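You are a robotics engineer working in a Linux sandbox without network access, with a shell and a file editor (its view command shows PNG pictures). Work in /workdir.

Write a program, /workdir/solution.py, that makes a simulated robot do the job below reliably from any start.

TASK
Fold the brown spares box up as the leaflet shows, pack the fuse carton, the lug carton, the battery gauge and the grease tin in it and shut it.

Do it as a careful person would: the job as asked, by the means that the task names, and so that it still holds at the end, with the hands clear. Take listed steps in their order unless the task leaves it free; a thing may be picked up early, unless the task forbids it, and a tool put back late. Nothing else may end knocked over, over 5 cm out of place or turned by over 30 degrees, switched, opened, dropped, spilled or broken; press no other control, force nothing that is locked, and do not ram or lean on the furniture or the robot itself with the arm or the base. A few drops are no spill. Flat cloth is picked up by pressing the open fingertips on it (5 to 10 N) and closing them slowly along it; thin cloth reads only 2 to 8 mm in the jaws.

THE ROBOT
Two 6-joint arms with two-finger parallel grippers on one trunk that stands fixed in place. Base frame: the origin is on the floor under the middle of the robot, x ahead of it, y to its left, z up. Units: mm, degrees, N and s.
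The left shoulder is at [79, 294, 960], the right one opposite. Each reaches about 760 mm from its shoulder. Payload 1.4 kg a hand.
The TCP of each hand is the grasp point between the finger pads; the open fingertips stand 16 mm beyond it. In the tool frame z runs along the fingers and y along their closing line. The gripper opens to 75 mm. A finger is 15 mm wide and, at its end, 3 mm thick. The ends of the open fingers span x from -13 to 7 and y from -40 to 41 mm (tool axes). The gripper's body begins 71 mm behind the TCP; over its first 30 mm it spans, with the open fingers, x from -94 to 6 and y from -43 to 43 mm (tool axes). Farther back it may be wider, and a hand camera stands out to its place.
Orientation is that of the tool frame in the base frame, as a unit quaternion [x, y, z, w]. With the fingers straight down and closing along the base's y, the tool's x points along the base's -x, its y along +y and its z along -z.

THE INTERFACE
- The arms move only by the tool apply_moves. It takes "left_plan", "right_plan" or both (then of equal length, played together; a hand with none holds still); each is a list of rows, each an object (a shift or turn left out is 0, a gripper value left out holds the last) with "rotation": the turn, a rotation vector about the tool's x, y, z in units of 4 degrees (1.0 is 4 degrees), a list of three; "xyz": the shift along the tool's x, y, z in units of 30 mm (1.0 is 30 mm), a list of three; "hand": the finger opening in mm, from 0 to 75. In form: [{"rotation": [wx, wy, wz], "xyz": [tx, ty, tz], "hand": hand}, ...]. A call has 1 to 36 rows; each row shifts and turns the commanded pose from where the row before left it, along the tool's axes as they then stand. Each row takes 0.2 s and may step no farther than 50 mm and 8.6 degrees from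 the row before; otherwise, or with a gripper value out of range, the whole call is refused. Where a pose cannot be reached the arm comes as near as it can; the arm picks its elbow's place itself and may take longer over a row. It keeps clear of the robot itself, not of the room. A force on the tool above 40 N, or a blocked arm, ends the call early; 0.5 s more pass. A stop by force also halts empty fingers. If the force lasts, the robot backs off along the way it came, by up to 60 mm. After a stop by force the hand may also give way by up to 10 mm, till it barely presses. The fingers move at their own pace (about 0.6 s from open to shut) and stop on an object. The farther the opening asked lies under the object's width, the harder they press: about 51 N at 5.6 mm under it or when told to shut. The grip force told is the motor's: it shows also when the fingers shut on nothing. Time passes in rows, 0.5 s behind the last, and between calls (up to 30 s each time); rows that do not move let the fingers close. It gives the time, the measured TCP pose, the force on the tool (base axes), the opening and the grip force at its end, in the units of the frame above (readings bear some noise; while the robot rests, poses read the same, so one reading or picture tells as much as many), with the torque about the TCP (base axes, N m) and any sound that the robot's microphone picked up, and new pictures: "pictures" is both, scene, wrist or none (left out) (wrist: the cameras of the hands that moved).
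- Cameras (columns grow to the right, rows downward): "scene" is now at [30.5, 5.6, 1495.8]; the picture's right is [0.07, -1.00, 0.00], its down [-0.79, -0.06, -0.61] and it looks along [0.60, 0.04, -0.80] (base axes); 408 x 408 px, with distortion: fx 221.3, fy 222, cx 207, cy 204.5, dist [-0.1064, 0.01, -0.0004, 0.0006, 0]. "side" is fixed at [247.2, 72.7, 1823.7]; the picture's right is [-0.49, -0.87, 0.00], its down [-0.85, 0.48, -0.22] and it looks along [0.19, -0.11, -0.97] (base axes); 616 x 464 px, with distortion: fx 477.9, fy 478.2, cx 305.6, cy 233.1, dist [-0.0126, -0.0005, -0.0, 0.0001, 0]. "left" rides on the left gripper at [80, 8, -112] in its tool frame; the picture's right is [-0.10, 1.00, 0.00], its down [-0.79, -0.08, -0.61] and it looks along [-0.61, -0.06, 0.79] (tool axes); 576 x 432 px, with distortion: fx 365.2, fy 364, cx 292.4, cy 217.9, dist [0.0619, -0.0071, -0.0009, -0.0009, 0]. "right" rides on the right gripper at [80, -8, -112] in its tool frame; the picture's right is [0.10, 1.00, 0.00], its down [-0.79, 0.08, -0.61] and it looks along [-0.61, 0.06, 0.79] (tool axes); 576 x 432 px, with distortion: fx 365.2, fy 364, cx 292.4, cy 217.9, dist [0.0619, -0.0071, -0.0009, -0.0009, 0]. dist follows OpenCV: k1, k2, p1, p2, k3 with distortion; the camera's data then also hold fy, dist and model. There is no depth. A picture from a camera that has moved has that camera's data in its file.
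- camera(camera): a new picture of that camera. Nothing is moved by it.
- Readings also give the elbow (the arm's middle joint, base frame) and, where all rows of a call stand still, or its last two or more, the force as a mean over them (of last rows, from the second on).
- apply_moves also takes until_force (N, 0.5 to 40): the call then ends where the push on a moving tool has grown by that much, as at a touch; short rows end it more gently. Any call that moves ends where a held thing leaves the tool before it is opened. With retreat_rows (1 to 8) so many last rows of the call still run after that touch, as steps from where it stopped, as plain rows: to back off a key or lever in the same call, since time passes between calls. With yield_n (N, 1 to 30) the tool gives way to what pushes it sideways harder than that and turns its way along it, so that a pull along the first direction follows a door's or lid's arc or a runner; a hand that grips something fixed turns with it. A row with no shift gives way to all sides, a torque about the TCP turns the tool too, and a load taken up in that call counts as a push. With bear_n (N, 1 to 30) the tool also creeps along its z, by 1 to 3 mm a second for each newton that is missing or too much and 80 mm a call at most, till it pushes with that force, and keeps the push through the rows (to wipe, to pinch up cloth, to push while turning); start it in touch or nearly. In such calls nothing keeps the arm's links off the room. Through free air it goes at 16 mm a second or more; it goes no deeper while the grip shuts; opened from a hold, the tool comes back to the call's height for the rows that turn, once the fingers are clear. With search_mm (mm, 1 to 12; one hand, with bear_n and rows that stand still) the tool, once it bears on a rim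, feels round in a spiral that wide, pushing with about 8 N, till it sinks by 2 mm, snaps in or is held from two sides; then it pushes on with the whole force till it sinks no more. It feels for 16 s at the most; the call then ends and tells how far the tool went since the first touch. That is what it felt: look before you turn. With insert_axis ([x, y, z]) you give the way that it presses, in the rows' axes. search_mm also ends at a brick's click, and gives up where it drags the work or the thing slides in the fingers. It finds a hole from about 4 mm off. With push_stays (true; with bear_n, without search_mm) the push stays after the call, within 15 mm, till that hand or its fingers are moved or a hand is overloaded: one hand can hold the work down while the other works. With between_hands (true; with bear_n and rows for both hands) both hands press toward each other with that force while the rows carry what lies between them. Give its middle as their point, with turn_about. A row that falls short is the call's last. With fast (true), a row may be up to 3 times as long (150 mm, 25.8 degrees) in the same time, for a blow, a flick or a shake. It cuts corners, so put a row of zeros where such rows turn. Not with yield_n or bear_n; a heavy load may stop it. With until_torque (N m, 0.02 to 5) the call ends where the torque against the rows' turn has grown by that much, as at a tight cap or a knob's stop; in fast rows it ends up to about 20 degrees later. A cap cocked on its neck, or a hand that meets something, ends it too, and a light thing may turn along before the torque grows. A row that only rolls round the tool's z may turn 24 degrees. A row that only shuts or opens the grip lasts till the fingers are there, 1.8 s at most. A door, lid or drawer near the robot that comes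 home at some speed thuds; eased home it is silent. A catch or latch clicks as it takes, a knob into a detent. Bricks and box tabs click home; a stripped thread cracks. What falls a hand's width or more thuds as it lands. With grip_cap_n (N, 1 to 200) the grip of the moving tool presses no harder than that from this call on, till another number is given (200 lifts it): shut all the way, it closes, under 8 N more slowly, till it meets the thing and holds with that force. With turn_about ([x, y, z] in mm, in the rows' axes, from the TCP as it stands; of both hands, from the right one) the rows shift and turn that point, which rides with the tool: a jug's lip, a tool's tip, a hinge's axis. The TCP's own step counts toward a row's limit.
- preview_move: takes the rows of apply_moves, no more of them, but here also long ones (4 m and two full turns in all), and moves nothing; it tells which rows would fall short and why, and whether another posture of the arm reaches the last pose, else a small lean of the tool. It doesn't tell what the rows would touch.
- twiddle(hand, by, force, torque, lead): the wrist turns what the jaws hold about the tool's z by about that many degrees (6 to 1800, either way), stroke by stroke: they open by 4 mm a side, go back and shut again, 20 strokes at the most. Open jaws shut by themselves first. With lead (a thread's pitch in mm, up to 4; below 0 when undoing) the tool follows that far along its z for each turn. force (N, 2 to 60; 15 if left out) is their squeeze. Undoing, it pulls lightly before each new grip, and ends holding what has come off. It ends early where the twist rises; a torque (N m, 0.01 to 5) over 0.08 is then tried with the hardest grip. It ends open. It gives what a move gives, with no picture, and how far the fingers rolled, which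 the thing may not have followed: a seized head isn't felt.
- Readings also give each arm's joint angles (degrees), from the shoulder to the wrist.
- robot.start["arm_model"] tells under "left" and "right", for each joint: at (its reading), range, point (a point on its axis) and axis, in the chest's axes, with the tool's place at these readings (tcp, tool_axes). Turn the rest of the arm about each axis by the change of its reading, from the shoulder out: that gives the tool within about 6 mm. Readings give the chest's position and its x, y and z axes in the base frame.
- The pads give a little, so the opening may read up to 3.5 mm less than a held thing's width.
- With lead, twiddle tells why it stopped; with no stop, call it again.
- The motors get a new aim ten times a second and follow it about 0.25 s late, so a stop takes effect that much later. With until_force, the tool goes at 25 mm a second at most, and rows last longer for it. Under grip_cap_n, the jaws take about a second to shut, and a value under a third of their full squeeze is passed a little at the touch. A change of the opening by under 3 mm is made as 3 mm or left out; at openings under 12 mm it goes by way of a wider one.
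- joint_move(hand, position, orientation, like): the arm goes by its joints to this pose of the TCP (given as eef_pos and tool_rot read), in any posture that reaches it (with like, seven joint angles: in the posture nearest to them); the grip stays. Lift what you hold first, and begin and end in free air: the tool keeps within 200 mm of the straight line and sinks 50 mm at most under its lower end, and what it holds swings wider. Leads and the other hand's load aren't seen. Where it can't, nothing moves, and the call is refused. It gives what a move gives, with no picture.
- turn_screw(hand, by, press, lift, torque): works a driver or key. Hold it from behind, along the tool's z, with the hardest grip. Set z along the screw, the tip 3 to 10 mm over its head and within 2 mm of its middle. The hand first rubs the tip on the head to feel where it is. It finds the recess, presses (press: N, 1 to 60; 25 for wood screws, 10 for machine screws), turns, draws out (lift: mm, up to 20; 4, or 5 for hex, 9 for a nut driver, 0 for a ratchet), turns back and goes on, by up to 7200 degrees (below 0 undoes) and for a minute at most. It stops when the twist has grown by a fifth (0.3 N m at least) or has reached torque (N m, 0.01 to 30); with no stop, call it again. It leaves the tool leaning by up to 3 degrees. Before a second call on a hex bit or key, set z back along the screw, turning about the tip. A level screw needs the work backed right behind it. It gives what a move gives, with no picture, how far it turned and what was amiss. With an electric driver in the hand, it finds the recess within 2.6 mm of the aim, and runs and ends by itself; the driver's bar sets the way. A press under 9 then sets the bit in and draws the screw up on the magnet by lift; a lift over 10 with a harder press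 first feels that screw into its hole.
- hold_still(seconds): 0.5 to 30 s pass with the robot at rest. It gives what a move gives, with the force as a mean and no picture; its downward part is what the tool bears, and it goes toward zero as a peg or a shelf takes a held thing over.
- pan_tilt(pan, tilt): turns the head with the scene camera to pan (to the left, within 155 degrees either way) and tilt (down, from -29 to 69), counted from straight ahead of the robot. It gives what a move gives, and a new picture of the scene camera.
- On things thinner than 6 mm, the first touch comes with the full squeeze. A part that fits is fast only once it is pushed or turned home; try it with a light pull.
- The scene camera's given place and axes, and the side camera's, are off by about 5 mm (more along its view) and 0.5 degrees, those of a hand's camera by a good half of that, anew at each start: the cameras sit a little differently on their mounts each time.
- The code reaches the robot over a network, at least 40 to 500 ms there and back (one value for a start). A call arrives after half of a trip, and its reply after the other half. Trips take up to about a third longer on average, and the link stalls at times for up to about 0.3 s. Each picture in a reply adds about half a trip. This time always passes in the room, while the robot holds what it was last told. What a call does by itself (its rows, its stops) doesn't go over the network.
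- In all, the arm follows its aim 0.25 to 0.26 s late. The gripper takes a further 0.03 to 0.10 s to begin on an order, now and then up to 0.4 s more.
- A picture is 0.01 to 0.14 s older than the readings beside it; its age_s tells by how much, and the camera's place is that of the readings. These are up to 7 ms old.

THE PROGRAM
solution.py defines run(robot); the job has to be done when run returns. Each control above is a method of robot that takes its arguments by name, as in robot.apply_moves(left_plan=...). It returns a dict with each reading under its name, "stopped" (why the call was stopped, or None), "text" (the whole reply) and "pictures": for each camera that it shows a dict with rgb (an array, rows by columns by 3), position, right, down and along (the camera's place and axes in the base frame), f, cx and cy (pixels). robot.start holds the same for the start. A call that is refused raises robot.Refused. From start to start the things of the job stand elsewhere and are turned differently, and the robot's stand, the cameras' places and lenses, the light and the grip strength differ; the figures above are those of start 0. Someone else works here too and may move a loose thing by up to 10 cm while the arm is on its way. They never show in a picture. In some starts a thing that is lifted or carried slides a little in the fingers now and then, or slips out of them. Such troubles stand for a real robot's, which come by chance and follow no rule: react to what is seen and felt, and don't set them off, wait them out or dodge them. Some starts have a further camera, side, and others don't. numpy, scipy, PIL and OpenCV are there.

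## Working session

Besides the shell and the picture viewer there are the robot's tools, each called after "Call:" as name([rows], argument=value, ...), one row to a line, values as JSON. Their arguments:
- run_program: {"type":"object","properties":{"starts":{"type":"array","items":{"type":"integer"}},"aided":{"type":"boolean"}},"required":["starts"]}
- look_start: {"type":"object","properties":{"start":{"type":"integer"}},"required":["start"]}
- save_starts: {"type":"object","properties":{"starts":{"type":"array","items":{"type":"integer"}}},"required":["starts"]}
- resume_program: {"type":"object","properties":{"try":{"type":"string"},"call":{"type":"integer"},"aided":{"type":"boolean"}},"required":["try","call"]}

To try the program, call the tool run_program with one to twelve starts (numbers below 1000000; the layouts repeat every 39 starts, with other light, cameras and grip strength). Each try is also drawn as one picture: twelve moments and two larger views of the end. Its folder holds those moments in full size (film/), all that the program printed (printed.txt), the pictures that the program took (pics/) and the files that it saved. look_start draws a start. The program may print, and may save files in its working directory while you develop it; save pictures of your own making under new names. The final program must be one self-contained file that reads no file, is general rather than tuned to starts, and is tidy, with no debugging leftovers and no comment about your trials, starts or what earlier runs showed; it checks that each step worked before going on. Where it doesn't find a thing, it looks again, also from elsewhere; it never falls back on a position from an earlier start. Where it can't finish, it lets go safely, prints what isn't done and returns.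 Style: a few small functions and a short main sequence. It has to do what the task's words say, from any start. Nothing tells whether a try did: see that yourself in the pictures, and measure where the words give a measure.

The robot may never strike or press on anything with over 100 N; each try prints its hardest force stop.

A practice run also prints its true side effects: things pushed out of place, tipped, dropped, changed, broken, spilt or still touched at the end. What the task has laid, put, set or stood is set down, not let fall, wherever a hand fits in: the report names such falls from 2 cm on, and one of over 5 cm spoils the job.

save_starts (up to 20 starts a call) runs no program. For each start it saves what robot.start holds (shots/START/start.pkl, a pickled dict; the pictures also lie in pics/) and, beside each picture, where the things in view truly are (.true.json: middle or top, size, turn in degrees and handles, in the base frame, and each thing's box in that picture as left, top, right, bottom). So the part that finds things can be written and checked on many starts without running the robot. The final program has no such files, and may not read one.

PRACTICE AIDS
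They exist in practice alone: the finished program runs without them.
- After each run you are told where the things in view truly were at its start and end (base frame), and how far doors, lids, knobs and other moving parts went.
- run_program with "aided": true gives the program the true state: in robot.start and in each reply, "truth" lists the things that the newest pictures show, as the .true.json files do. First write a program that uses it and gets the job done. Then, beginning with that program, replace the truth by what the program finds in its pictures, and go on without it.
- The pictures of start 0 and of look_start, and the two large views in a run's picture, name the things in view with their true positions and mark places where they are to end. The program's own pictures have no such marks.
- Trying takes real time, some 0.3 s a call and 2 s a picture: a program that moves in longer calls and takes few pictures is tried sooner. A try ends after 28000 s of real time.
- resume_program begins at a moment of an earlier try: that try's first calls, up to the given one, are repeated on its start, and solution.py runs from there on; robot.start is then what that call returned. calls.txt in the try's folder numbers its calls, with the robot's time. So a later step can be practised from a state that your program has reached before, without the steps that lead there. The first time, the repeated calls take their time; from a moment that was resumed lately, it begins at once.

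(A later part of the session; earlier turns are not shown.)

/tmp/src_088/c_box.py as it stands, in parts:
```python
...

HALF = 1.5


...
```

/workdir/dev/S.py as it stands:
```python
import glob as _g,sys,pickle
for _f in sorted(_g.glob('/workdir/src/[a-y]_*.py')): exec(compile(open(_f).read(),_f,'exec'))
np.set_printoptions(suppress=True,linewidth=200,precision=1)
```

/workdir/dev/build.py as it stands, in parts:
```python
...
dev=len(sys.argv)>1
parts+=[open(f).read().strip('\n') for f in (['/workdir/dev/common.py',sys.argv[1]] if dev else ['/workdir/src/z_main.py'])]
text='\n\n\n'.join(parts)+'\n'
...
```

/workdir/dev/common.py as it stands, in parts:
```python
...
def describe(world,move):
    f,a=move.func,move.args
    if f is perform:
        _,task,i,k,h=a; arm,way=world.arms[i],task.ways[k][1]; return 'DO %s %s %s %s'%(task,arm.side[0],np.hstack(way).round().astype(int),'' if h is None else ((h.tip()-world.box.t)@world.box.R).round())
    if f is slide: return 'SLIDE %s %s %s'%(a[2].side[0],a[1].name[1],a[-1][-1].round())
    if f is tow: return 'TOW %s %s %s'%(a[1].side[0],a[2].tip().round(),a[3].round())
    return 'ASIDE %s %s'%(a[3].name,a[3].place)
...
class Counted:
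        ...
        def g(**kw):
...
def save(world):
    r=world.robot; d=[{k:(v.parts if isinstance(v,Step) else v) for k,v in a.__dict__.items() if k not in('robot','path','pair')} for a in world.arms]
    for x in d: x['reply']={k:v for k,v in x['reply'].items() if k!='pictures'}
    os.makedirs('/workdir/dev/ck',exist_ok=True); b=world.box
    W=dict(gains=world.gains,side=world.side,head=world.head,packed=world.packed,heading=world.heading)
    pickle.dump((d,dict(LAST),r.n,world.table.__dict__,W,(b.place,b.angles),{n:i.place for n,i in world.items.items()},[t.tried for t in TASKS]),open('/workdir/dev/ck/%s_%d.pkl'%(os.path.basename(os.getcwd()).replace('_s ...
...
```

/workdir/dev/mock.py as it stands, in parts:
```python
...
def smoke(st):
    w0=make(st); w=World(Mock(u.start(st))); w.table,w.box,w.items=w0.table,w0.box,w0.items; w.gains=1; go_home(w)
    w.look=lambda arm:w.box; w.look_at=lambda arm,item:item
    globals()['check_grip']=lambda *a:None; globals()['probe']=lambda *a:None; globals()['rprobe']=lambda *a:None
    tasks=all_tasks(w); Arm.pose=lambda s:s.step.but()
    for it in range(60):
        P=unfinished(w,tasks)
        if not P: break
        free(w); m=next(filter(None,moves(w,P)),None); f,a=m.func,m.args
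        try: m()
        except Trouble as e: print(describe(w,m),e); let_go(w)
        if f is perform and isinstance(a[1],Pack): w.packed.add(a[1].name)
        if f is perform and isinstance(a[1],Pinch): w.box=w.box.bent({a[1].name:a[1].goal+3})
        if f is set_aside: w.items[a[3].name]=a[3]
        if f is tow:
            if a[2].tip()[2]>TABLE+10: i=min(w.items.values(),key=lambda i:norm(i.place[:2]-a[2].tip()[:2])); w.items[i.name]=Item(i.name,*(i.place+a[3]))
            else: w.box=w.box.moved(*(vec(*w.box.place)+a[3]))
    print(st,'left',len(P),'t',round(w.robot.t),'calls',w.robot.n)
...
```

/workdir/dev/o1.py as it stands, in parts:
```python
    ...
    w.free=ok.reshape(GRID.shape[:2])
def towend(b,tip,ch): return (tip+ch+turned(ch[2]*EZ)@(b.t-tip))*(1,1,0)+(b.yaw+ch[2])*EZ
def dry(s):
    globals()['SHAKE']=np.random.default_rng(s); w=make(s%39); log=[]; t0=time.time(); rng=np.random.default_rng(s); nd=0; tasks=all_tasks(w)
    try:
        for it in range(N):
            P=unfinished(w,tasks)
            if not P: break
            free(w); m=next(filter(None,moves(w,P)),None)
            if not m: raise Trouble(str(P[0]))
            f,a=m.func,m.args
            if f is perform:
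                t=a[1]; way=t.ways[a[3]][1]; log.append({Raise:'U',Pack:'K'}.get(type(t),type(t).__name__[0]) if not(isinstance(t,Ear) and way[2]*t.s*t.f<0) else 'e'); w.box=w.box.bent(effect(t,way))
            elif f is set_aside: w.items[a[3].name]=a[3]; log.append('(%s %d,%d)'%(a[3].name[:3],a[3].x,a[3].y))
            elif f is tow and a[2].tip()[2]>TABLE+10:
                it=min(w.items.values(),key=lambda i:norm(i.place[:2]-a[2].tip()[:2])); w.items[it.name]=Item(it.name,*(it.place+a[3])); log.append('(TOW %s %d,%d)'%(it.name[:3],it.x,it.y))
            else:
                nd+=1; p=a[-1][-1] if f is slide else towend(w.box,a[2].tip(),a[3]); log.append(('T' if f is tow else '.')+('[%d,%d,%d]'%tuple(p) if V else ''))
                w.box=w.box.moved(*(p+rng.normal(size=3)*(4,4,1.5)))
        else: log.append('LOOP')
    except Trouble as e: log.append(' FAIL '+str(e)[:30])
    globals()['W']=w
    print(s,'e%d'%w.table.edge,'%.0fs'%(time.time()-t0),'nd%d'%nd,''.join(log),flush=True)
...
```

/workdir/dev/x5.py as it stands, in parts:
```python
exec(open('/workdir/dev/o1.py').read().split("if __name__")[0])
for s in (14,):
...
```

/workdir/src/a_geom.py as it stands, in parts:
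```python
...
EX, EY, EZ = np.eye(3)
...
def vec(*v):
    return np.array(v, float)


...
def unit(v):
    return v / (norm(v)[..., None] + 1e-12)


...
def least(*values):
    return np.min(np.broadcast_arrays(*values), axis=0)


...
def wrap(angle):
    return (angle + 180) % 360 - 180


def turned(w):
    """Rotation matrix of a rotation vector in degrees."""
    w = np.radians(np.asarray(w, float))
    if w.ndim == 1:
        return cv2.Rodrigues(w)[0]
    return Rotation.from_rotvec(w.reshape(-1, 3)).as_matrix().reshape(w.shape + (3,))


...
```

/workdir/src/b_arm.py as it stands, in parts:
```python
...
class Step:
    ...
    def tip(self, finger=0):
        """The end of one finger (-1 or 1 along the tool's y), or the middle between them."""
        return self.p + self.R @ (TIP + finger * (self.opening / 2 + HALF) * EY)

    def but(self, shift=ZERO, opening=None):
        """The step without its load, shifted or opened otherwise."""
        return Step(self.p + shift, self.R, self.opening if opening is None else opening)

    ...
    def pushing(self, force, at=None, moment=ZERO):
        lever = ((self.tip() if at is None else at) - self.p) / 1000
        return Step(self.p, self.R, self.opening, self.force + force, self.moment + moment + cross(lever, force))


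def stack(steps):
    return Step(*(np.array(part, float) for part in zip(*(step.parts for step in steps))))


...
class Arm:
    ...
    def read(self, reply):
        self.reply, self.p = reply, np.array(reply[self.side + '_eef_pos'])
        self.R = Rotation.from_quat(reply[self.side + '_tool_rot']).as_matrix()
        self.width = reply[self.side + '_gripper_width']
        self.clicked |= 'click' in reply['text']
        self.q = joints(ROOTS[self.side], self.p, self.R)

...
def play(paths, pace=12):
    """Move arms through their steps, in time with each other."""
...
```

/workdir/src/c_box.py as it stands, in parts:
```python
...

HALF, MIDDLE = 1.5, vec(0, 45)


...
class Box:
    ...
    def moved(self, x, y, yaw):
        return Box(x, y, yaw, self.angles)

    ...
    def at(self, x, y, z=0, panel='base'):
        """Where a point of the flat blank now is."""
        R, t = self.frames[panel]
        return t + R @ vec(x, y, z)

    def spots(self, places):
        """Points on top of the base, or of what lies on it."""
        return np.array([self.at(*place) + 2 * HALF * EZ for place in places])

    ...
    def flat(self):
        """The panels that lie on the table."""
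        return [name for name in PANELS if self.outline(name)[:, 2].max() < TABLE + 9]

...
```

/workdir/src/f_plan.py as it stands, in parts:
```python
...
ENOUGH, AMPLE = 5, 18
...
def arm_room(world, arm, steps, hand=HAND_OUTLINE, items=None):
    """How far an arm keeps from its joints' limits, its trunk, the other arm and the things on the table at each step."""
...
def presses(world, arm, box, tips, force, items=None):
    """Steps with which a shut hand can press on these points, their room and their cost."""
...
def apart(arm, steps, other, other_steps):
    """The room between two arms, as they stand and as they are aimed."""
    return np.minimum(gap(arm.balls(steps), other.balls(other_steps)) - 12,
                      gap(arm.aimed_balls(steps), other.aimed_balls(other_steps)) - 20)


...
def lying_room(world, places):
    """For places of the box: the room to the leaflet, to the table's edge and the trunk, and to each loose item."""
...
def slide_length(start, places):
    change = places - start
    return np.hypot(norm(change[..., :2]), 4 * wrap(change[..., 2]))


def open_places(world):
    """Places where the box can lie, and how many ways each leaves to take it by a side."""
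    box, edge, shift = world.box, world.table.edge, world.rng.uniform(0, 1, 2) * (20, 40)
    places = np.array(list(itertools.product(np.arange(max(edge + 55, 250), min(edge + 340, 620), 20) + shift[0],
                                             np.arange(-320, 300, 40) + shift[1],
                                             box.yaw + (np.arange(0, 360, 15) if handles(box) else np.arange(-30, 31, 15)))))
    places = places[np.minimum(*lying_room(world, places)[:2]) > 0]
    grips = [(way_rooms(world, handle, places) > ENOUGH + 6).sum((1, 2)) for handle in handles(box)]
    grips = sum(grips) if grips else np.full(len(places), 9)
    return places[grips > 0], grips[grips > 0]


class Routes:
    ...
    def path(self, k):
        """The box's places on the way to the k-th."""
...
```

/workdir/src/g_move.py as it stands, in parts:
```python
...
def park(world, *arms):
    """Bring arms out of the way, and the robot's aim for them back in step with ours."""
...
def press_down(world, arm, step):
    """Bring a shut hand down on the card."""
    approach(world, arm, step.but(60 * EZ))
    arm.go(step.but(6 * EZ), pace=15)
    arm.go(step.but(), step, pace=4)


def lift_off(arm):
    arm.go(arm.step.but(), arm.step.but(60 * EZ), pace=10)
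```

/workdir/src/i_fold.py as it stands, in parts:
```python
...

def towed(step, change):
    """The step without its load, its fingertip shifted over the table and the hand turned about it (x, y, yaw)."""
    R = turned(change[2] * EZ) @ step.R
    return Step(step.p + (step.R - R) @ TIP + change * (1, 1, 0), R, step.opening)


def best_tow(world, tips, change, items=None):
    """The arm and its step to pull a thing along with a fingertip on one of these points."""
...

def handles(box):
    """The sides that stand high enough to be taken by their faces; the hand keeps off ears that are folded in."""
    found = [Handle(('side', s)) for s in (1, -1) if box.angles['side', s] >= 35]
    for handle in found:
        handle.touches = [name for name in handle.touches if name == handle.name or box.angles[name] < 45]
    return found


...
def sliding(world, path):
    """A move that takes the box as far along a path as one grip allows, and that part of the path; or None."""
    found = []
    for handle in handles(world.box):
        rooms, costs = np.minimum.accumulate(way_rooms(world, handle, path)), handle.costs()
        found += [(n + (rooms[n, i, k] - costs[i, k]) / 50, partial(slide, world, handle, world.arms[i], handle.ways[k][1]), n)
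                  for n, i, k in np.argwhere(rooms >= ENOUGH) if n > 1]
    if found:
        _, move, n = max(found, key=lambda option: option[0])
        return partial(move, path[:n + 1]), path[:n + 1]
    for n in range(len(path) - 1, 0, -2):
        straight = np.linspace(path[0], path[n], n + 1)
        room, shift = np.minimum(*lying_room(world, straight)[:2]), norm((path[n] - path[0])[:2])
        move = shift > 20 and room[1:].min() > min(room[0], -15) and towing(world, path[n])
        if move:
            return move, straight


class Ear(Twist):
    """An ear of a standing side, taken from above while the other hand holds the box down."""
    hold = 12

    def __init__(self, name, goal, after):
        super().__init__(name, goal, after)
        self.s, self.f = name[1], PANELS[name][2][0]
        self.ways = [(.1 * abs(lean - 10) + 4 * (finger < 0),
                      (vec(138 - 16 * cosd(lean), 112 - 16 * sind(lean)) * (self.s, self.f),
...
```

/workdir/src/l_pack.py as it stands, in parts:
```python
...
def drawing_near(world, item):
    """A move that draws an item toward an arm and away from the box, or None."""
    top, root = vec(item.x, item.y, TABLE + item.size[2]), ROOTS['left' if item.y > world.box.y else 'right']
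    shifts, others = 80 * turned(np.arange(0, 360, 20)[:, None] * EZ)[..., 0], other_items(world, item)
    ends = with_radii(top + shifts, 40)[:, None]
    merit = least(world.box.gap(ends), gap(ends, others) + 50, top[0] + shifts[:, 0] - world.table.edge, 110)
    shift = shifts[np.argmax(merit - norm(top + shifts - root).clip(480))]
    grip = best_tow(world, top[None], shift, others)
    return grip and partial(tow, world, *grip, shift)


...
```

Call:
run_program(starts=[35,14,17,12,20,8], aided=true)

```text
start 35: the program ran to its end; ended at 321 s after 139 calls; force stops 0; side effects: none; picture: runs/090_start35/film.png
truly, at the start (base frame, mm): brown spares box middle [506.0, 91.0, 741.0], turned -174.0 degrees; fuse carton middle [510.0, 393.0, 749.0], turned 126.0 degrees; brown spares box inside top [507.0, 89.0, 743.0], turned -174.0 degrees; lug carton middle [418.0, 312.0, 750.0], turned -87.0 degrees; battery gauge middle [521.0, -421.0, 750.0], turned 92.0 degrees; grease tin middle [720.0, -405.0, 749.0], turned -179.0 degrees; brown spares box right front ear middle [377.0, 181.0, 741.0], turned to -0.0 degrees (shut 90.0, open 0.0); brown spares box inner wall middle [491.0, 245.0, 741.0], turned to 0.0 degrees (shut 90.0, open 0.0); brown spares box lid flap middle [535.0, -195.0, 741.0], turned to 0.0 degrees (shut 90.0, open 0.0); brown spares box wall top middle [494.0, 218.0, 741.0], turned to -0.0 degrees (shut 90.0, open 0.0)
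truly, at the end (base frame, mm): brown spares box middle [453.0, 162.0, 741.0], turned -162.0 degrees; fuse carton middle [551.0, 486.0, 749.0], turned -90.0 degrees; brown spares box inside top [453.0, 160.0, 743.0], turned -162.0 degrees; lug carton middle [456.0, 479.0, 750.0], turned 0.0 degrees; battery gauge middle [521.0, -421.0, 750.0], turned 92.0 degrees; grease tin middle [720.0, -405.0, 749.0], turned -179.0 degrees; brown spares box inner wall middle [406.0, 309.0, 742.0], turned to -0.0 degrees (shut 90.0, open 0.0); brown spares box wall top middle [414.0, 284.0, 742.0], turned to -0.0 degrees (shut 90.0, open 0.0); brown spares box front wall middle [422.0, 258.0, 742.0], turned to 0.1 degrees (shut 90.0, open 0.0); brown spares box right front ear middle [307.0, 223.0, 742.0], turned to 0.0 degrees (shut 90.0, open 0.0); brown spares box left front ear middle [537.0, 296.0, 742.0], turned to -0.0 degrees (shut 90.0, open 0.0); brown spares box right side middle [338.0, 125.0, 742.0], turned to 0.1 degrees (shut 90.0, open 0.0); brown spares box left side middle [568.0, 198.0, 742.0], turned to 0.2 degrees (shut 90.0, open 0.0); brown spares box right lid wing middle [408.0, -62.0, 742.0], turned to 0.0 degrees (shut 90.0, open 0.0)
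truly, parts that move: brown spares box right front ear turns from 90 (shut) to 0 (open) degrees: -0 at the start, -0 to -0 on the way, 0 at the end; brown spares box inner wall turns from 90 (shut) to 0 (open) degrees: 0 at the start, 0 to 0 on the way, -0 at the end; brown spares box lid flap turns from 90 (shut) to 0 (open) degrees: 0 at the start, 0 to 0 on the way, 0 at the end; brown spares box wall top turns from 90 (shut) to 0 (open) degrees: -0 at the start, -0 to -0 on the way, -0 at the end; brown spares box front wall turns from 90 (shut) to 0 (open) degrees: -0 at the start, -0 to 0.1 on the way, 0.1 at the end; brown spares box right lid wing turns from 90 (shut) to 0 (open) degrees: 0 at the start, 0 to 0 on the way, 0 at the end; brown spares box right side turns from 90 (shut) to 0 (open) degrees: 0 at the start, 0 to 0.1 on the way, 0.1 at the end; brown spares box left front ear turns from 90 (shut) to 0 (open) degrees: -0 at the start, -0 to -0 on the way, -0 at the end

start 14: the program ran to its end; ended at 327 s after 146 calls; force stops 0; side effects: none; picture: runs/090_start14/film.png
truly, at the start (base frame, mm): brown spares box middle [404.0, 86.0, 741.0], turned 143.0 degrees; fuse carton middle [454.0, 372.0, 749.0], turned 44.0 degrees; brown spares box inside top [403.0, 85.0, 743.0], turned 143.0 degrees; lug carton middle [296.0, 426.0, 750.0], turned -36.0 degrees; battery gauge middle [245.0, -343.0, 750.0], turned 32.0 degrees; grease tin middle [630.0, -173.0, 749.0], turned 119.0 degrees; brown spares box right side middle [308.0, 159.0, 741.0], turned to 0.0 degrees (shut 90.0, open 0.0); brown spares box right front ear middle [370.0, 241.0, 741.0], turned to -0.0 degrees (shut 90.0, open 0.0); brown spares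 box front wall middle [465.0, 166.0, 741.0], turned to -0.0 degrees (shut 90.0, open 0.0); brown spares box wall top middle [482.0, 188.0, 741.0], turned to -0.0 degrees (shut 90.0, open 0.0); brown spares box right back ear middle [247.0, 79.0, 741.0], turned to 0.0 degrees (shut 90.0, open 0.0); brown spares box inner wall middle [498.0, 209.0, 741.0], turned to 0.0 degrees (shut 90.0, open 0.0); brown spares box back wall middle [343.0, 6.0, 741.0], turned to -0.0 degrees (shut 90.0, open 0.0); brown spares box left side middle [500.0, 13.0, 741.0], turned to 0.0 degrees (shut 90.0, open 0.0); brown spares box left front ear middle [562.0, 95.0, 741.0], turned to -0.0 degrees (shut 90.0, open 0.0); brown spares box right lid wing middle [195.0, -6.0, 741.0], turned to 0.0 degrees (shut 90.0, open 0.0)
truly, at the end (base frame, mm): brown spares box middle [364.0, -19.0, 742.0], turned 157.0 degrees; fuse carton middle [454.0, 372.0, 749.0], turned 44.0 degrees; brown spares box inside top [363.0, -20.0, 743.0], turned 157.0 degrees; lug carton middle [296.0, 426.0, 750.0], turned -36.0 degrees; battery gauge middle [368.0, -512.0, 750.0], turned 31.0 degrees; grease tin middle [630.0, -173.0, 749.0], turned 119.0 degrees; brown spares box lid flap middle [252.0, -284.0, 741.0], turned to 0.0 degrees (shut 90.0, open 0.0); brown spares box left lid wing middle [388.0, -245.0, 742.0], turned to 0.1 degrees (shut 90.0, open 0.0); brown spares box lid middle [288.0, -200.0, 742.0], turned to 0.0 degrees (shut 90.0, open 0.0); brown spares box left back ear middle [436.0, -158.0, 742.0], turned to 0.3 degrees (shut 90.0, open 0.0); brown spares box right front ear middle [298.0, 120.0, 758.0], turned to -0.0 degrees (shut 90.0, open 0.0); brown spares box inner wall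 middle [424.0, 124.0, 742.0], turned to 0.0 degrees (shut 90.0, open 0.0); brown spares box back wall middle [325.0, -112.0, 742.0], turned to -0.0 degrees (shut 90.0, open 0.0); brown spares box right lid wing middle [185.0, -160.0, 742.0], turned to 0.1 degrees (shut 90.0, open 0.0); brown spares box wall top middle [414.0, 99.0, 742.0], turned to 0.0 degrees (shut 90.0, open 0.0); brown spares box front wall middle [403.0, 74.0, 742.0], turned to 0.1 degrees (shut 90.0, open 0.0)
truly, parts that move: brown spares box right side turns from 90 (shut) to 0 (open) degrees: 0 at the start, 0 to 86.1 on the way, 42 at the end; brown spares box right front ear turns from 90 (shut) to 0 (open) degrees: -0 at the start, -0 to -0 on the way, -0 at the end; brown spares box front wall turns from 90 (shut) to 0 (open) degrees: -0 at the start, -0 to 0.1 on the way, 0.1 at the end; brown spares box wall top turns from 90 (shut) to 0 (open) degrees: -0 at the start, -0 to -0 on the way, 0 at the end; brown spares box right back ear turns from 90 (shut) to 0 (open) degrees: 0 at the start, 0 to 0.2 on the way, 0.2 at the end; brown spares box inner wall turns from 90 (shut) to 0 (open) degrees: 0 at the start, 0 to 0 on the way, 0 at the end; brown spares box back wall turns from 90 (shut) to 0 (open) degrees: -0 at the start, -0 to 0.1 on the way, -0 at the end; brown spares box left side turns from 90 (shut) to 0 (open) degrees: 0 at the start, 0 to 0.4 on the way, 0.3 at the end

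start 17: the program ran to its end; ended at 327 s after 129 calls; force stops 0; side effects: none; picture: runs/090_start17/film.png
truly, at the start (base frame, mm): brown spares box middle [521.0, 92.0, 741.0], turned -166.0 degrees; fuse carton middle [490.0, 477.0, 749.0], turned 95.0 degrees; brown spares box inside top [522.0, 90.0, 743.0], turned -166.0 degrees; lug carton middle [646.0, 430.0, 750.0], turned 131.0 degrees; battery gauge middle [472.0, -341.0, 750.0], turned 127.0 degrees; grease tin middle [564.0, -354.0, 749.0], turned 141.0 degrees; brown spares box right front ear middle [379.0, 162.0, 741.0], turned to -0.0 degrees (shut 90.0, open 0.0); brown spares box inner wall middle [484.0, 242.0, 741.0], turned to 0.0 degrees (shut 90.0, open 0.0); brown spares box wall top middle [490.0, 216.0, 741.0], turned to -0.0 degrees (shut 90.0, open 0.0); brown spares box front wall middle [497.0, 189.0, 741.0], turned to -0.0 degrees (shut 90.0, open 0.0); brown spares box right side middle [404.0, 63.0, 741.0], turned to 0.0 degrees (shut 90.0, open 0.0); brown spares box right back ear middle [428.0, -35.0, 741.0], turned to 0.0 degrees (shut 90.0, open 0.0); brown spares box left front ear middle [613.0, 220.0, 741.0], turned to -0.0 degrees (shut 90.0, open 0.0); brown spares box back wall middle [545.0, -6.0, 741.0], turned to -0.0 degrees (shut 90.0, open 0.0); brown spares box left side middle [638.0, 121.0, 741.0], turned to 0.0 degrees (shut 90.0, open 0.0); brown spares box right lid wing middle [462.0, -128.0, 741.0], turned to 0.0 degrees (shut 90.0, open 0.0)
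truly, at the end (base frame, mm): brown spares box middle [466.0, 140.0, 741.0], turned -139.0 degrees; fuse carton middle [490.0, 477.0, 749.0], turned 95.0 degrees; brown spares box inside top [467.0, 139.0, 743.0], turned -139.0 degrees; lug carton middle [646.0, 430.0, 750.0], turned 131.0 degrees; battery gauge middle [472.0, -341.0, 750.0], turned 127.0 degrees; grease tin middle [564.0, -354.0, 749.0], turned 141.0 degrees; brown spares box inner wall middle [365.0, 258.0, 742.0], turned to 0.0 degrees (shut 90.0, open 0.0); brown spares box wall top middle [382.0, 237.0, 742.0], turned to 0.0 degrees (shut 90.0, open 0.0); brown spares box left front ear middle [489.0, 296.0, 749.0], turned to 0.1 degrees (shut 90.0, open 0.0); brown spares box front wall middle [400.0, 217.0, 742.0], turned to 0.2 degrees (shut 90.0, open 0.0); brown spares box right front ear middle [308.0, 139.0, 742.0], turned to -0.0 degrees (shut 90.0, open 0.0); brown spares box left side middle [556.0, 219.0, 749.0], turned to 17.6 degrees (shut 90.0, open 0.0); brown spares box right side middle [375.0, 61.0, 742.0], turned to 0.2 degrees (shut 90.0, open 0.0)
truly, parts that move: brown spares box right front ear turns from 90 (shut) to 0 (open) degrees: -0 at the start, -0 to -0 on the way, -0 at the end; brown spares box inner wall turns from 90 (shut) to 0 (open) degrees: 0 at the start, 0 to 0 on the way, 0 at the end; brown spares box wall top turns from 90 (shut) to 0 (open) degrees: -0 at the start, -0 to -0 on the way, 0 at the end; brown spares box front wall turns from 90 (shut) to 0 (open) degrees: -0 at the start, -0 to 0.3 on the way, 0.2 at the end; brown spares box right side turns from 90 (shut) to 0 (open) degrees: 0 at the start, 0 to 0.2 on the way, 0.2 at the end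; brown spares box right back ear turns from 90 (shut) to 0 (open) degrees: 0 at the start, 0 to 0.2 on the way, 0.2 at the end; brown spares box left front ear turns from 90 (shut) to 0 (open) degrees: -0 at the start, -0 to 0.1 on the way, 0.1 at the end; brown spares box back wall turns from 90 (shut) to 0 (open) degrees: -0 at the start, -0 to 0.1 on the way, 0 at the end

start 12: the program ran to its end; ended at 216 s after 100 calls; force stops 0; side effects: none; picture: runs/090_start12/film.png
truly, at the start (base frame, mm): brown spares box middle [452.0, -10.0, 741.0], turned 160.0 degrees; fuse carton middle [320.0, 346.0, 749.0], turned -150.0 degrees; brown spares box inside top [451.0, -12.0, 743.0], turned 160.0 degrees; lug carton middle [531.0, 390.0, 750.0], turned 166.0 degrees; battery gauge middle [582.0, -325.0, 750.0], turned -118.0 degrees; grease tin middle [401.0, -422.0, 749.0], turned 86.0 degrees; brown spares box right front ear middle [373.0, 126.0, 741.0], turned to -0.0 degrees (shut 90.0, open 0.0); brown spares box right side middle [338.0, 30.0, 741.0], turned to 0.0 degrees (shut 90.0, open 0.0); brown spares box front wall middle [486.0, 85.0, 741.0], turned to -0.0 degrees (shut 90.0, open 0.0); brown spares box wall top middle [495.0, 110.0, 741.0], turned to -0.0 degrees (shut 90.0, open 0.0); brown spares box inner wall middle [504.0, 136.0, 741.0], turned to 0.0 degrees (shut 90.0, open 0.0); brown spares box right back ear middle [305.0, -64.0, 741.0], turned to 0.0 degrees (shut 90.0, open 0.0); brown spares box lid flap middle [355.0, -281.0, 741.0], turned to 0.0 degrees (shut 90.0, open 0.0); brown spares box back wall middle [418.0, -105.0, 741.0], turned to -0.0 degrees (shut 90.0, open 0.0); brown spares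 box right lid wing middle [281.0, -161.0, 741.0], turned to 0.0 degrees (shut 90.0, open 0.0); brown spares box left front ear middle [600.0, 46.0, 741.0], turned to -0.0 degrees (shut 90.0, open 0.0)
truly, at the end (base frame, mm): brown spares box middle [401.0, -28.0, 742.0], turned 157.0 degrees; fuse carton middle [320.0, 346.0, 749.0], turned -150.0 degrees; brown spares box inside top [400.0, -30.0, 743.0], turned 157.0 degrees; lug carton middle [531.0, 390.0, 750.0], turned 166.0 degrees; battery gauge middle [582.0, -325.0, 750.0], turned -118.0 degrees; grease tin middle [401.0, -422.0, 749.0], turned 86.0 degrees; brown spares box lid flap middle [287.0, -292.0, 741.0], turned to 0.0 degrees (shut 90.0, open 0.0); brown spares box left lid wing middle [423.0, -255.0, 742.0], turned to 0.1 degrees (shut 90.0, open 0.0); brown spares box lid middle [323.0, -209.0, 742.0], turned to 0.0 degrees (shut 90.0, open 0.0); brown spares box right front ear middle [335.0, 112.0, 756.0], turned to -0.0 degrees (shut 90.0, open 0.0); brown spares box right lid wing middle [221.0, -168.0, 742.0], turned to 0.4 degrees (shut 90.0, open 0.0); brown spares box left back ear middle [472.0, -168.0, 742.0], turned to 0.1 degrees (shut 90.0, open 0.0); brown spares box back wall middle [361.0, -121.0, 742.0], turned to -0.0 degrees (shut 90.0, open 0.0); brown spares box inner wall middle [462.0, 114.0, 742.0], turned to -0.0 degrees (shut 90.0, open 0.0); brown spares box wall top middle [452.0, 89.0, 742.0], turned to -0.0 degrees (shut 90.0, open 0.0); brown spares box right back ear middle [255.0, -75.0, 756.0], turned to 0.2 degrees (shut 90.0, open 0.0)
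truly, parts that move: brown spares box right front ear turns from 90 (shut) to 0 (open) degrees: -0 at the start, -0 to -0 on the way, -0 at the end; brown spares box right side turns from 90 (shut) to 0 (open) degrees: 0 at the start, 0 to 75.6 on the way, 35.8 at the end; brown spares box front wall turns from 90 (shut) to 0 (open) degrees: -0 at the start, -0 to 0.4 on the way, 0.3 at the end; brown spares box wall top turns from 90 (shut) to 0 (open) degrees: -0 at the start, -0 to -0 on the way, -0 at the end; brown spares box inner wall turns from 90 (shut) to 0 (open) degrees: 0 at the start, 0 to 0 on the way, -0 at the end; brown spares box right back ear turns from 90 (shut) to 0 (open) degrees: 0 at the start, 0 to 0.2 on the way, 0.2 at the end; brown spares box lid flap turns from 90 (shut) to 0 (open) degrees: 0 at the start, 0 to 0 on the way, 0 at the end; brown spares box back wall turns from 90 (shut) to 0 (open) degrees: -0 at the start, -0 to 0.2 on the way, -0 at the end

start 20: the program ran to its end; ended at 367 s after 132 calls; force stops 0; side effects: none; picture: runs/090_start20/film.png
truly, at the start (base frame, mm): brown spares box middle [528.0, 100.0, 741.0], turned 157.0 degrees; fuse carton middle [377.0, 299.0, 749.0], turned -170.0 degrees; brown spares box inside top [527.0, 99.0, 743.0], turned 157.0 degrees; lug carton middle [718.0, 323.0, 750.0], turned 84.0 degrees; battery gauge middle [680.0, -226.0, 750.0], turned 56.0 degrees; grease tin middle [560.0, -322.0, 749.0], turned 140.0 degrees; brown spares box right side middle [416.0, 147.0, 741.0], turned to 0.0 degrees (shut 90.0, open 0.0); brown spares box right back ear middle [378.0, 54.0, 741.0], turned to 0.0 degrees (shut 90.0, open 0.0); brown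 spares box right front ear middle [456.0, 241.0, 741.0], turned to -0.0 degrees (shut 90.0, open 0.0); brown spares box right lid wing middle [349.0, -41.0, 741.0], turned to 0.0 degrees (shut 90.0, open 0.0); brown spares box back wall middle [489.0, 8.0, 741.0], turned to -0.0 degrees (shut 90.0, open 0.0); brown spares box lid middle [452.0, -81.0, 741.0], turned to 0.0 degrees (shut 90.0, open 0.0); brown spares box front wall middle [566.0, 194.0, 741.0], turned to -0.0 degrees (shut 90.0, open 0.0); brown spares box wall top middle [577.0, 219.0, 741.0], turned to -0.0 degrees (shut 90.0, open 0.0); brown spares box inner wall middle [587.0, 244.0, 741.0], turned to 0.0 degrees (shut 90.0, open 0.0); brown spares box lid flap middle [417.0, -165.0, 741.0], turned to 0.0 degrees (shut 90.0, open 0.0)
truly, at the end (base frame, mm): brown spares box middle [417.0, -90.0, 741.0], turned 144.0 degrees; fuse carton middle [377.0, 299.0, 749.0], turned -170.0 degrees; brown spares box inside top [416.0, -91.0, 743.0], turned 144.0 degrees; lug carton middle [718.0, 323.0, 750.0], turned 84.0 degrees; battery gauge middle [680.0, -226.0, 750.0], turned 56.0 degrees; grease tin middle [560.0, -322.0, 749.0], turned 140.0 degrees; brown spares box left lid wing middle [390.0, -316.0, 742.0], turned to 0.1 degrees (shut 90.0, open 0.0); brown spares box lid flap middle [249.0, -323.0, 741.0], turned to -0.0 degrees (shut 90.0, open 0.0); brown spares box lid middle [302.0, -249.0, 742.0], turned to -0.0 degrees (shut 90.0, open 0.0); brown spares box left back ear middle [454.0, -240.0, 753.0], turned to 0.2 degrees (shut 90.0, open 0.0); brown spares box back wall middle [358.0, -172.0, 742.0], turned to 0.0 degrees (shut 90.0, open 0.0); brown spares box right lid wing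 middle [211.0, -187.0, 742.0], turned to 0.1 degrees (shut 90.0, open 0.0); brown spares box left side middle [512.0, -159.0, 753.0], turned to 28.4 degrees (shut 90.0, open 0.0); brown spares box right back ear middle [260.0, -101.0, 742.0], turned to 0.1 degrees (shut 90.0, open 0.0); brown spares box right front ear middle [379.0, 64.0, 742.0], turned to 0.2 degrees (shut 90.0, open 0.0)
truly, parts that move: brown spares box right side turns from 90 (shut) to 0 (open) degrees: 0 at the start, 0 to 0.1 on the way, 0.1 at the end; brown spares box right back ear turns from 90 (shut) to 0 (open) degrees: 0 at the start, 0 to 0.1 on the way, 0.1 at the end; brown spares box right front ear turns from 90 (shut) to 0 (open) degrees: -0 at the start, -0 to 0.2 on the way, 0.2 at the end; brown spares box right lid wing turns from 90 (shut) to 0 (open) degrees: 0 at the start, 0 to 0.1 on the way, 0.1 at the end; brown spares box back wall turns from 90 (shut) to 0 (open) degrees: -0 at the start, -0 to 0.1 on the way, 0 at the end; brown spares box lid turns from 90 (shut) to 0 (open) degrees: 0 at the start, -0.1 to 0 on the way, -0 at the end; brown spares box front wall turns from 90 (shut) to 0 (open) degrees: -0 at the start, -0 to 0.2 on the way, 0.2 at the end; brown spares box wall top turns from 90 (shut) to 0 (open) degrees: -0 at the start, -0 to -0 on the way, -0 at the end

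start 8: the program ran to its end; ended at 349 s after 146 calls; force stops 0; side effects: none; picture: runs/090_start8/film.png
truly, at the start (base frame, mm): brown spares box middle [422.0, 78.0, 741.0], turned -37.0 degrees; fuse carton middle [303.0, 544.0, 749.0], turned 173.0 degrees; brown spares box inside top [423.0, 79.0, 743.0], turned -37.0 degrees; lug carton middle [391.0, 525.0, 750.0], turned 90.0 degrees; battery gauge middle [343.0, -198.0, 750.0], turned -2.0 degrees; grease tin middle [547.0, -223.0, 749.0], turned -158.0 degrees; brown spares box left back ear middle [385.0, 230.0, 741.0], turned to 0.0 degrees (shut 90.0, open 0.0); brown spares box left side middle [325.0, 150.0, 741.0], turned to 0.0 degrees (shut 90.0, open 0.0); brown spares box left lid wing middle [452.0, 304.0, 741.0], turned to 0.0 degrees (shut 90.0, open 0.0); brown spares box left front ear middle [264.0, 67.0, 741.0], turned to -0.0 degrees (shut 90.0, open 0.0); brown spares box back wall middle [482.0, 159.0, 741.0], turned to -0.0 degrees (shut 90.0, open 0.0); brown spares box lid middle [539.0, 235.0, 741.0], turned to 0.0 degrees (shut 90.0, open 0.0); brown spares box front wall middle [362.0, -3.0, 741.0], turned to -0.0 degrees (shut 90.0, open 0.0); brown spares box wall top middle [345.0, -25.0, 741.0], turned to -0.0 degrees (shut 90.0, open 0.0); brown spares box lid flap middle [593.0, 309.0, 741.0], turned to 0.0 degrees (shut 90.0, open 0.0); brown spares box inner wall middle [329.0, -47.0, 741.0], turned to 0.0 degrees (shut 90.0, open 0.0)
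truly, at the end (base frame, mm): brown spares box middle [420.0, 195.0, 741.0], turned -42.0 degrees; fuse carton middle [303.0, 544.0, 749.0], turned 173.0 degrees; brown spares box inside top [421.0, 196.0, 743.0], turned -42.0 degrees; lug carton middle [391.0, 525.0, 750.0], turned 90.0 degrees; battery gauge middle [343.0, -198.0, 750.0], turned -2.0 degrees; grease tin middle [547.0, -223.0, 749.0], turned -158.0 degrees; brown spares box left back ear middle [400.0, 347.0, 756.0], turned to 0.1 degrees (shut 90.0, open 0.0); brown spares box left side middle [333.0, 272.0, 756.0], turned to 36.3 degrees (shut 90.0, open 0.0); brown spares box left lid wing middle [471.0, 417.0, 742.0], turned to 0.4 degrees (shut 90.0, open 0.0); brown spares box left front ear middle [265.0, 196.0, 756.0], turned to 0.1 degrees (shut 90.0, open 0.0); brown spares box back wall middle [487.0, 270.0, 741.0], turned to 0.0 degrees (shut 90.0, open 0.0); brown spares box lid middle [551.0, 341.0, 741.0], turned to -0.0 degrees (shut 90.0, open 0.0); brown spares box front wall middle [353.0, 120.0, 742.0], turned to 0.2 degrees (shut 90.0, open 0.0); brown spares box right back ear middle [567.0, 197.0, 762.0], turned to 0.2 degrees (shut 90.0, open 0.0); brown spares box lid flap middle [611.0, 409.0, 741.0], turned to 0.0 degrees (shut 90.0, open 0.0); brown spares box wall top middle [334.0, 100.0, 742.0], turned to 0.0 degrees (shut 90.0, open 0.0)
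truly, parts that move: brown spares box left back ear turns from 90 (shut) to 0 (open) degrees: 0 at the start, 0 to 0.1 on the way, 0.1 at the end; brown spares box left side turns from 90 (shut) to 0 (open) degrees: 0 at the start, 0 to 74.5 on the way, 36.3 at the end; brown spares box left lid wing turns from 90 (shut) to 0 (open) degrees: 0 at the start, 0 to 0.4 on the way, 0.4 at the end; brown spares box left front ear turns from 90 (shut) to 0 (open) degrees: -0 at the start, -0 to 0.1 on the way, 0.1 at the end; brown spares box back wall turns from 90 (shut) to 0 (open) degrees: -0 at the start, -0 to 0.1 on the way, 0 at the end; brown spares box lid turns from 90 (shut) to 0 (open) degrees: 0 at the start, -0.1 to 0 on the way, -0 at the end; brown spares box front wall turns from 90 (shut) to 0 (open) degrees: -0 at the start, -0 to 0.4 on the way, 0.2 at the end; brown spares box wall top turns from 90 (shut) to 0 (open) degrees: -0 at the start, -0 to -0 on the way, 0 at the end
```

```bash
cd /workdir; for s in 35 14 17 12 20 8; do echo == $s; dev/q 090 $s 200; done
```

```text
== 35
 cal l 0.71 cal r 0.67 frame [-8 1.1 -0.5] edge 362.0 [506,91,-174]
63 t154 ASIDE fuse carton [448 480 0.] look_at [-1 3 -2.] 740.0 1.00 again: the fuse carton is not in the fingers []
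76 t183 ASIDE lug carton [448 480 0.] look_at [-2 1 -2.] 740.0 1.00 v-1 []
92 t217 TOW l [550 76 743.] [-67 66 30.] L1,-1 [452,143,-169]
102 t238 ASIDE fuse carton [544 480 90.] look_at [-5 10 1.] 740.0 0.71 v2 []
119 t282 TOW l [508 101 743.] [-6 60 15.] L2,-1 [446,190,-165]
129 t301 TOW l [394 144 743.] [ 9 -42 15.] L1,0 [453,162,-162]
139 t321 TOW r [438 128 743.] [ 9 -443 30.]
== 14
 cal l 0.52 cal r 0.59 frame [-7.9 2.6 -0.5] edge 190.0 [404,86,143]
64 t152 ASIDE battery gauge [ 352 -512 30.] look_at [ 1 -2 -1.] 740.0 0.91 v1 []
80 t189 TOW l [321 79 743.] [ -39 -154 30.] L-1,1 [370,-25,156]
90 t212 P right side r [0 1] L0,-3 w50>21 d0>-4 [] {rs=4}
104 t241 P right side r [24 1] L0,-2 w46>24 d-3>-5 [365,-21,157 rs=3]
118 t270 P right side r [24 1] L0,-3 w46>43 d-4>-2 [rs=5] {rs=25}
132 t298 P right side r [24 1] L1,-3 w41>30 d-2>-2 [rs=25] {rs=42}
146 t327 P left side r [24 -1] 
== 17
 cal l 0.43 cal r 0.58 frame [-6.6 -7.2 -0.3] edge 374.0 [521,92,-166]
65 t161 TOW l [556 86 743.] [-80 27 30.] L-1,0 [459,111,-162]
75 t190 TOW l [424 28 743.] [ 38 -29 30.] L-2,0 [492,83,-156]
85 t217 TOW l [545 73 743.] [-47 29 30.] L-2,0 [452,106,-152]
95 t243 TOW l [412 64 743.] [ 18 -83 30.] L-1,1 [463,44,-143]
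105 t269 TOW l [539 -11 743.] [ -5 126 30.] L-2,1 [464,139,-139]
115 t296 P left side l [-24 1] L-3,2 w44>43 d-2>0 [ls=18]
129 t326 TOW l [545 107 743.] [-13 32 30.]
== 12
 cal l 0.37 cal r 0.53 frame [-3.4 6.8 0.3] edge 234.0 [452,-10,160]
62 t136 TOW r [460 -95 743.] [-74 -25 -15.] L-1,-1 [405,-31,156]
72 t161 P right side r [-24 1] L0,-1 w46>41 d-2>-3 [401,-28,157] {rs=17}
86 t188 P right side r [-24 1] L0,-1 w44>34 d-1>-3 [rs=18] {rs=35}
100 t216 F right side r [118 0 30 -1] 
== 20
 cal l 0.51 cal r 0.64 frame [-6.7 2.6 0.1] edge 326.0 [528,100,157]
64 t181 TOW l [505 60 743.] [-129 -211 0.] L-1,0 [438,-62,159]
74 t219 TOW r [ 455 -141 743.] [-33 -20 -30.] L1,0 [415,-79,154]
84 t247 TOW l [345 -85 743.] [ 33 27 -30.] L-1,0 [443,-61,150]
94 t277 TOW r [ 457 -132 743.] [-42 -32 -30.] L0,1 [414,-88,144]
104 t305 P left side r [24 -1] L-1,1 w47>25 d2>-2 [ls=7]
118 t335 P left side r [24 -1] L-1,1 w46>41 d1>1 [417,-90,144 ls=28]
132 t365 P left side r [24 -1] 
== 8
 cal l 0.74 cal r 0.50 frame [2.1 1.7 0.1] edge 238.0 [422,78,-37]
66 t176 TOW l [426 110 743.] [-12 170 -15.] L2,1 [407,200,-44]
76 t205 P right side l [ 0 -1] L2,1 w46>42 d-2>-5 [410,197,-43] {rs=16}
90 t233 P right side l [-24 -1] L2,1 w44>37 d-0>-2 [rs=18] {rs=34}
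104 t262 P right side l [24 -1] L1,2 w28>2 d3>-0 [rs=35] {rs=58}
118 t288 P left side l [0 1] L1,2 w48>41 d4>1 [416,196,-42 rs=61 ls=18]
132 t319 P left side l [-24 1] L2,1 w44>37 d2>1 [420,195,-42 ls=36]
146 t348 F right side l [118 0 0 1] 
```

```bash
cd /workdir; cat > /tmp/e4.py <<'EOF'
import sys,re; sys.path.insert(0,'/workdir/dev'); from ed import *
cut('i_fold.py',"def towed(","def handles(",'''def best_tow(world, arms, tips, shift, items=None):
    """An arm, its step and the shift, to pull a thing along with a fingertip on one of these points; or None."""
    found = []
    for arm in arms:
        steps, room, cost = presses(world, arm, world.box, tips, 7, items)
        room = least(room, *(arm_room(world, arm, steps.but(shift + up * EZ), items=items) for up in (0, 60)))
        found += [(room[k] - cost[k], arm, steps[k], shift) for k in np.argsort(cost - room)[:1] if room[k] > ENOUGH]
    return max(found, key=lambda option: option[0])[1:] if found else None


def tow(world, *grips):
    for arm, step, _ in grips:
        press_down(world, arm, step)
    play({arm: [step.but(part * shift).pushing(step.force + 3.3 * unit(shift)) for part in np.linspace(.1, 1, 6)]
          for arm, step, shift in grips}, 8)
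    for arm, _, _ in grips:
        lift_off(arm)
    park(world, *world.arms)


def towing(world, place):
    """A move that pulls the box to a place: with one fingertip, or with one of each hand if it is to turn; or None."""
    box, end = world.box, world.box.moved(*place)
    if end.yaw == box.yaw:
        grip = best_tow(world, world.arms, box.spots([(0, 45), (30, 45), (-30, 45)]), end.t - box.t)
        return grip and partial(tow, world, grip)
    for arms, ys in itertools.product((world.arms, world.arms[::-1]), ((-50, 220), (-50, 160), (10, 240))):
        grips = [best_tow(world, [arm], box.spots([(0, y)]), end.at(0, y) - box.at(0, y)) for arm, y in zip(arms, ys)]
        if all(grips) and 'lid' in box.flat():
            paths = [stack([step.but(part * shift) for part in (0, .5, 1)]) for _, step, shift in grips]
            if apart(arms[0], paths[0], arms[1], paths[1]).min() > 20:
                return partial(tow, world, *grips)


''')
cut('i_fold.py',"    for n in range(len(path) - 1, 0, -2):","class Ear",'''    for n, turning in itertools.product(range(len(path) - 1, 0, -2), (True, False)):
        end = vec(*path[n, :2], path[n, 2] if turning and abs(path[n, 2] - path[0, 2]) > 6 else path[0, 2])
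        straight = np.linspace(path[0], end, n + 1)
        room = np.minimum(*lying_room(world, straight)[:2])
        move = slide_length(path[0], end) > 20 and room[1:].min() > min(room[0], -15) and towing(world, end)
        if move:
            return move, straight


''')
sub('c_box.py',"HALF, MIDDLE = 1.5, vec(0, 45)\n","HALF = 1.5\n")
sub('f_plan.py',"np.full(len(places), 9)\n","np.where(places[:, 2] == box.yaw, 9, .05)\n")
sub('f_plan.py',"and how many ways each leaves to take it by a side.","and how many ways each leaves to take it by a side; a flat blank is hard to turn.")
sub('l_pack.py',"best_tow(world, top[None], shift, others)\n    return grip and partial(tow, world, *grip, shift)","best_tow(world, world.arms, top[None], shift, others)\n    return grip and partial(tow, world, grip)")
sub('dev/o1.py',"towend(w.box,a[2].tip(),a[3])","towend(w.box,a[1:])")
cut('dev/o1.py',"def towend","def dry",'''def towend(b,g):
    P=np.array([x[1].tip() for x in g]); Q=P+[x[2] for x in g]; d=0
    if len(g)>1: d=wrap(np.degrees(np.arctan2(*(Q[1]-Q[0])[1::-1])-np.arctan2(*(P[1]-P[0])[1::-1])))*.85
    return (Q.mean(0)+turned(d*EZ)@(b.t-P.mean(0)))*(1,1,0)+(b.yaw+d)*EZ
''')
for f in ('dev/o1.py','dev/mock.py'):
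    s=open(f).read().replace('a[2].tip()','a[1][1].tip()').replace('it.place+a[3]','it.place+a[1][2]').replace('i.place+a[3]','i.place+a[1][2]').replace('vec(*w.box.place)+a[3]','towend(w.box,a[1:])').replace("('T' if f is tow","('T'*(len(a)-1) if f is tow"); open(f,'w').write(s)
sub('dev/common.py',"return 'TOW %s %s %s'%(a[1].side[0],a[2].tip().round(),a[3].round())","return 'TOW '+' '.join('%s %s %s'%(g[0].side[0],g[1].tip().round()[:2],g[2].round()[:2]) for g in a[1:])")
EOF
python3 /tmp/e4.py; cd dev; (N=4 OMP_NUM_THREADS=1 timeout 550 python3 o1.py 35 14 20 74 113 0 1 2 3 4 5 6 7 9 10 11 13 15 16 18 19 21 22 > /tmp/a.txt &  N=4 OMP_NUM_THREADS=1 timeout 550 python3 o1.py 17 8 12 56 59 23 24 25 26 27 28 29 30 31 32 33 34 36 37 38 > /tmp/b.txt; wait); cat /tmp/a.txt /tmp/b.txt
```

```text
35 e362 12s nd1 (fus 544,448)TTPWLOOP
14 e190 3s nd1 (bat 416,-448)TPPLOOP
20 e322 20s nd1 TPW(fus 416,448)LOOP
74 e362 13s nd2 (fus 544,448)(lug 448,448)TTTLOOP
113 e362 3s nd1 (fus 448,448)(lug 576,448)TTPLOOP
0 e274 15s nd2 TPW.LOOP
1 e198 9s nd1 P.PWLOOP
2 e266 4s nd1 (bat 416,-448)TPWLOOP
3 e198 8s nd1 P.PWLOOP
4 e314 3s nd1 (lug 480,384)(bat 416,-448)TTPLOOP
5 e230 20s nd1 PW.PLOOP
6 e194 18s nd1 PW(gre 416,-448).LOOP
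7 e226 16s nd0 PPW(bat 416,-448)LOOP
9 e274 4s nd1 (bat 416,-448)(gre 416,-352)TPLOOP
10 e282 12s nd2 TPW.LOOP
11 e230 26s nd1 PPW.LOOP
13 e210 19s nd0 PPW(lug 512,448)LOOP
15 e326 3s nd1 (bat 416,-448)TPWLOOP
16 e290 8s nd2 (fus 480,448)TTTPLOOP
18 e278 4s nd1 (lug 416,448)TPWLOOP
19 e222 25s nd2 (bat 512,-448)TP.LOOP
21 e230 6s nd1 (bat 416,-448)(gre 512,-416)TPLOOP
22 e274 5s nd1 (fus 416,448)(bat 512,448)TTPLOOP
17 e370 13s nd4 TTTTTLOOP
8 e238 4s nd1 (bat 416,-448)TPPLOOP
12 e234 5s nd1 (gre 512,-448)TPPLOOP
56 e370 14s nd4 TTTTLOOP
59 e322 19s nd2 TPW.LOOP
23 e202 19s nd1 PW.PLOOP
24 e314 4s nd1 (bat 416,-416)TPWLOOP
25 e326 3s nd1 (bat 448,-448)TPWLOOP
26 e322 4s nd1 (gre 512,-448)TPWLOOP
27 e322 3s nd1 (fus 416,448)TPWLOOP
28 e198 13s nd1 PW.PLOOP
29 e274 4s nd1 (gre 416,-448)TPWLOOP
30 e226 13s nd1 PW.PLOOP
31 e278 5s nd1 (bat 416,-448)(gre 416,-352)TTPLOOP
32 e322 8s nd1 (bat 544,-448)(gre 576,-352)TPLOOP
33 e326 6s nd2 (fus 416,448)TTTPLOOP
34 e234 16s nd2 TP.WLOOP
36 e222 25s nd2 TPW.LOOP
37 e234 4s nd1 (bat 448,-448)TPPLOOP
38 e194 13s nd1 PW(gre 576,-448).LOOP
```

```bash
cd /workdir/dev; (N=8 OMP_NUM_THREADS=1 timeout 550 python3 o1.py 17 74 16 > /tmp/a.txt &  N=8 OMP_NUM_THREADS=1 timeout 550 python3 o1.py 56 33 35 > /tmp/b.txt; wait); cat /tmp/a.txt /tmp/b.txt
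```

```text
17 e370 20s nd5 T[437,130,-166]T[445,80,-166]T[441,156,-166]TT[440,150,-154]PW.[435,117,-107]PLOOP
74 e362 18s nd4 (fus 544,448)(lug 448,448)TT[423,44,-148]T[429,109,-147]PW.[430,117,-187].[457,118,-305]LOOP
16 e290 27s nd4 (fus 480,448)T[357,-29,-5]TT[364,-44,-16]PW(lug 576,384).[376,-42,15].[377,-10,148]LOOP
56 e370 23s nd8 T[437,130,-166]T[425,160,-163]T[441,116,-161]T[437,229,-163]T[435,157,-164]TT[446,164,-140]T[442,81,-142]TT[441,89,-128]LOOP
33 e326 16s nd4 (fus 416,448)T[393,50,-174]TT[400,77,-160]PW(lug 512,384).[411,77,-190].[423,73,-316]LOOP
35 e362 16s nd3 (fus 544,448)TT[435,174,-148]PW(lug 448,448).[429,14,-178].[533,-203,-251]PLOOP
```

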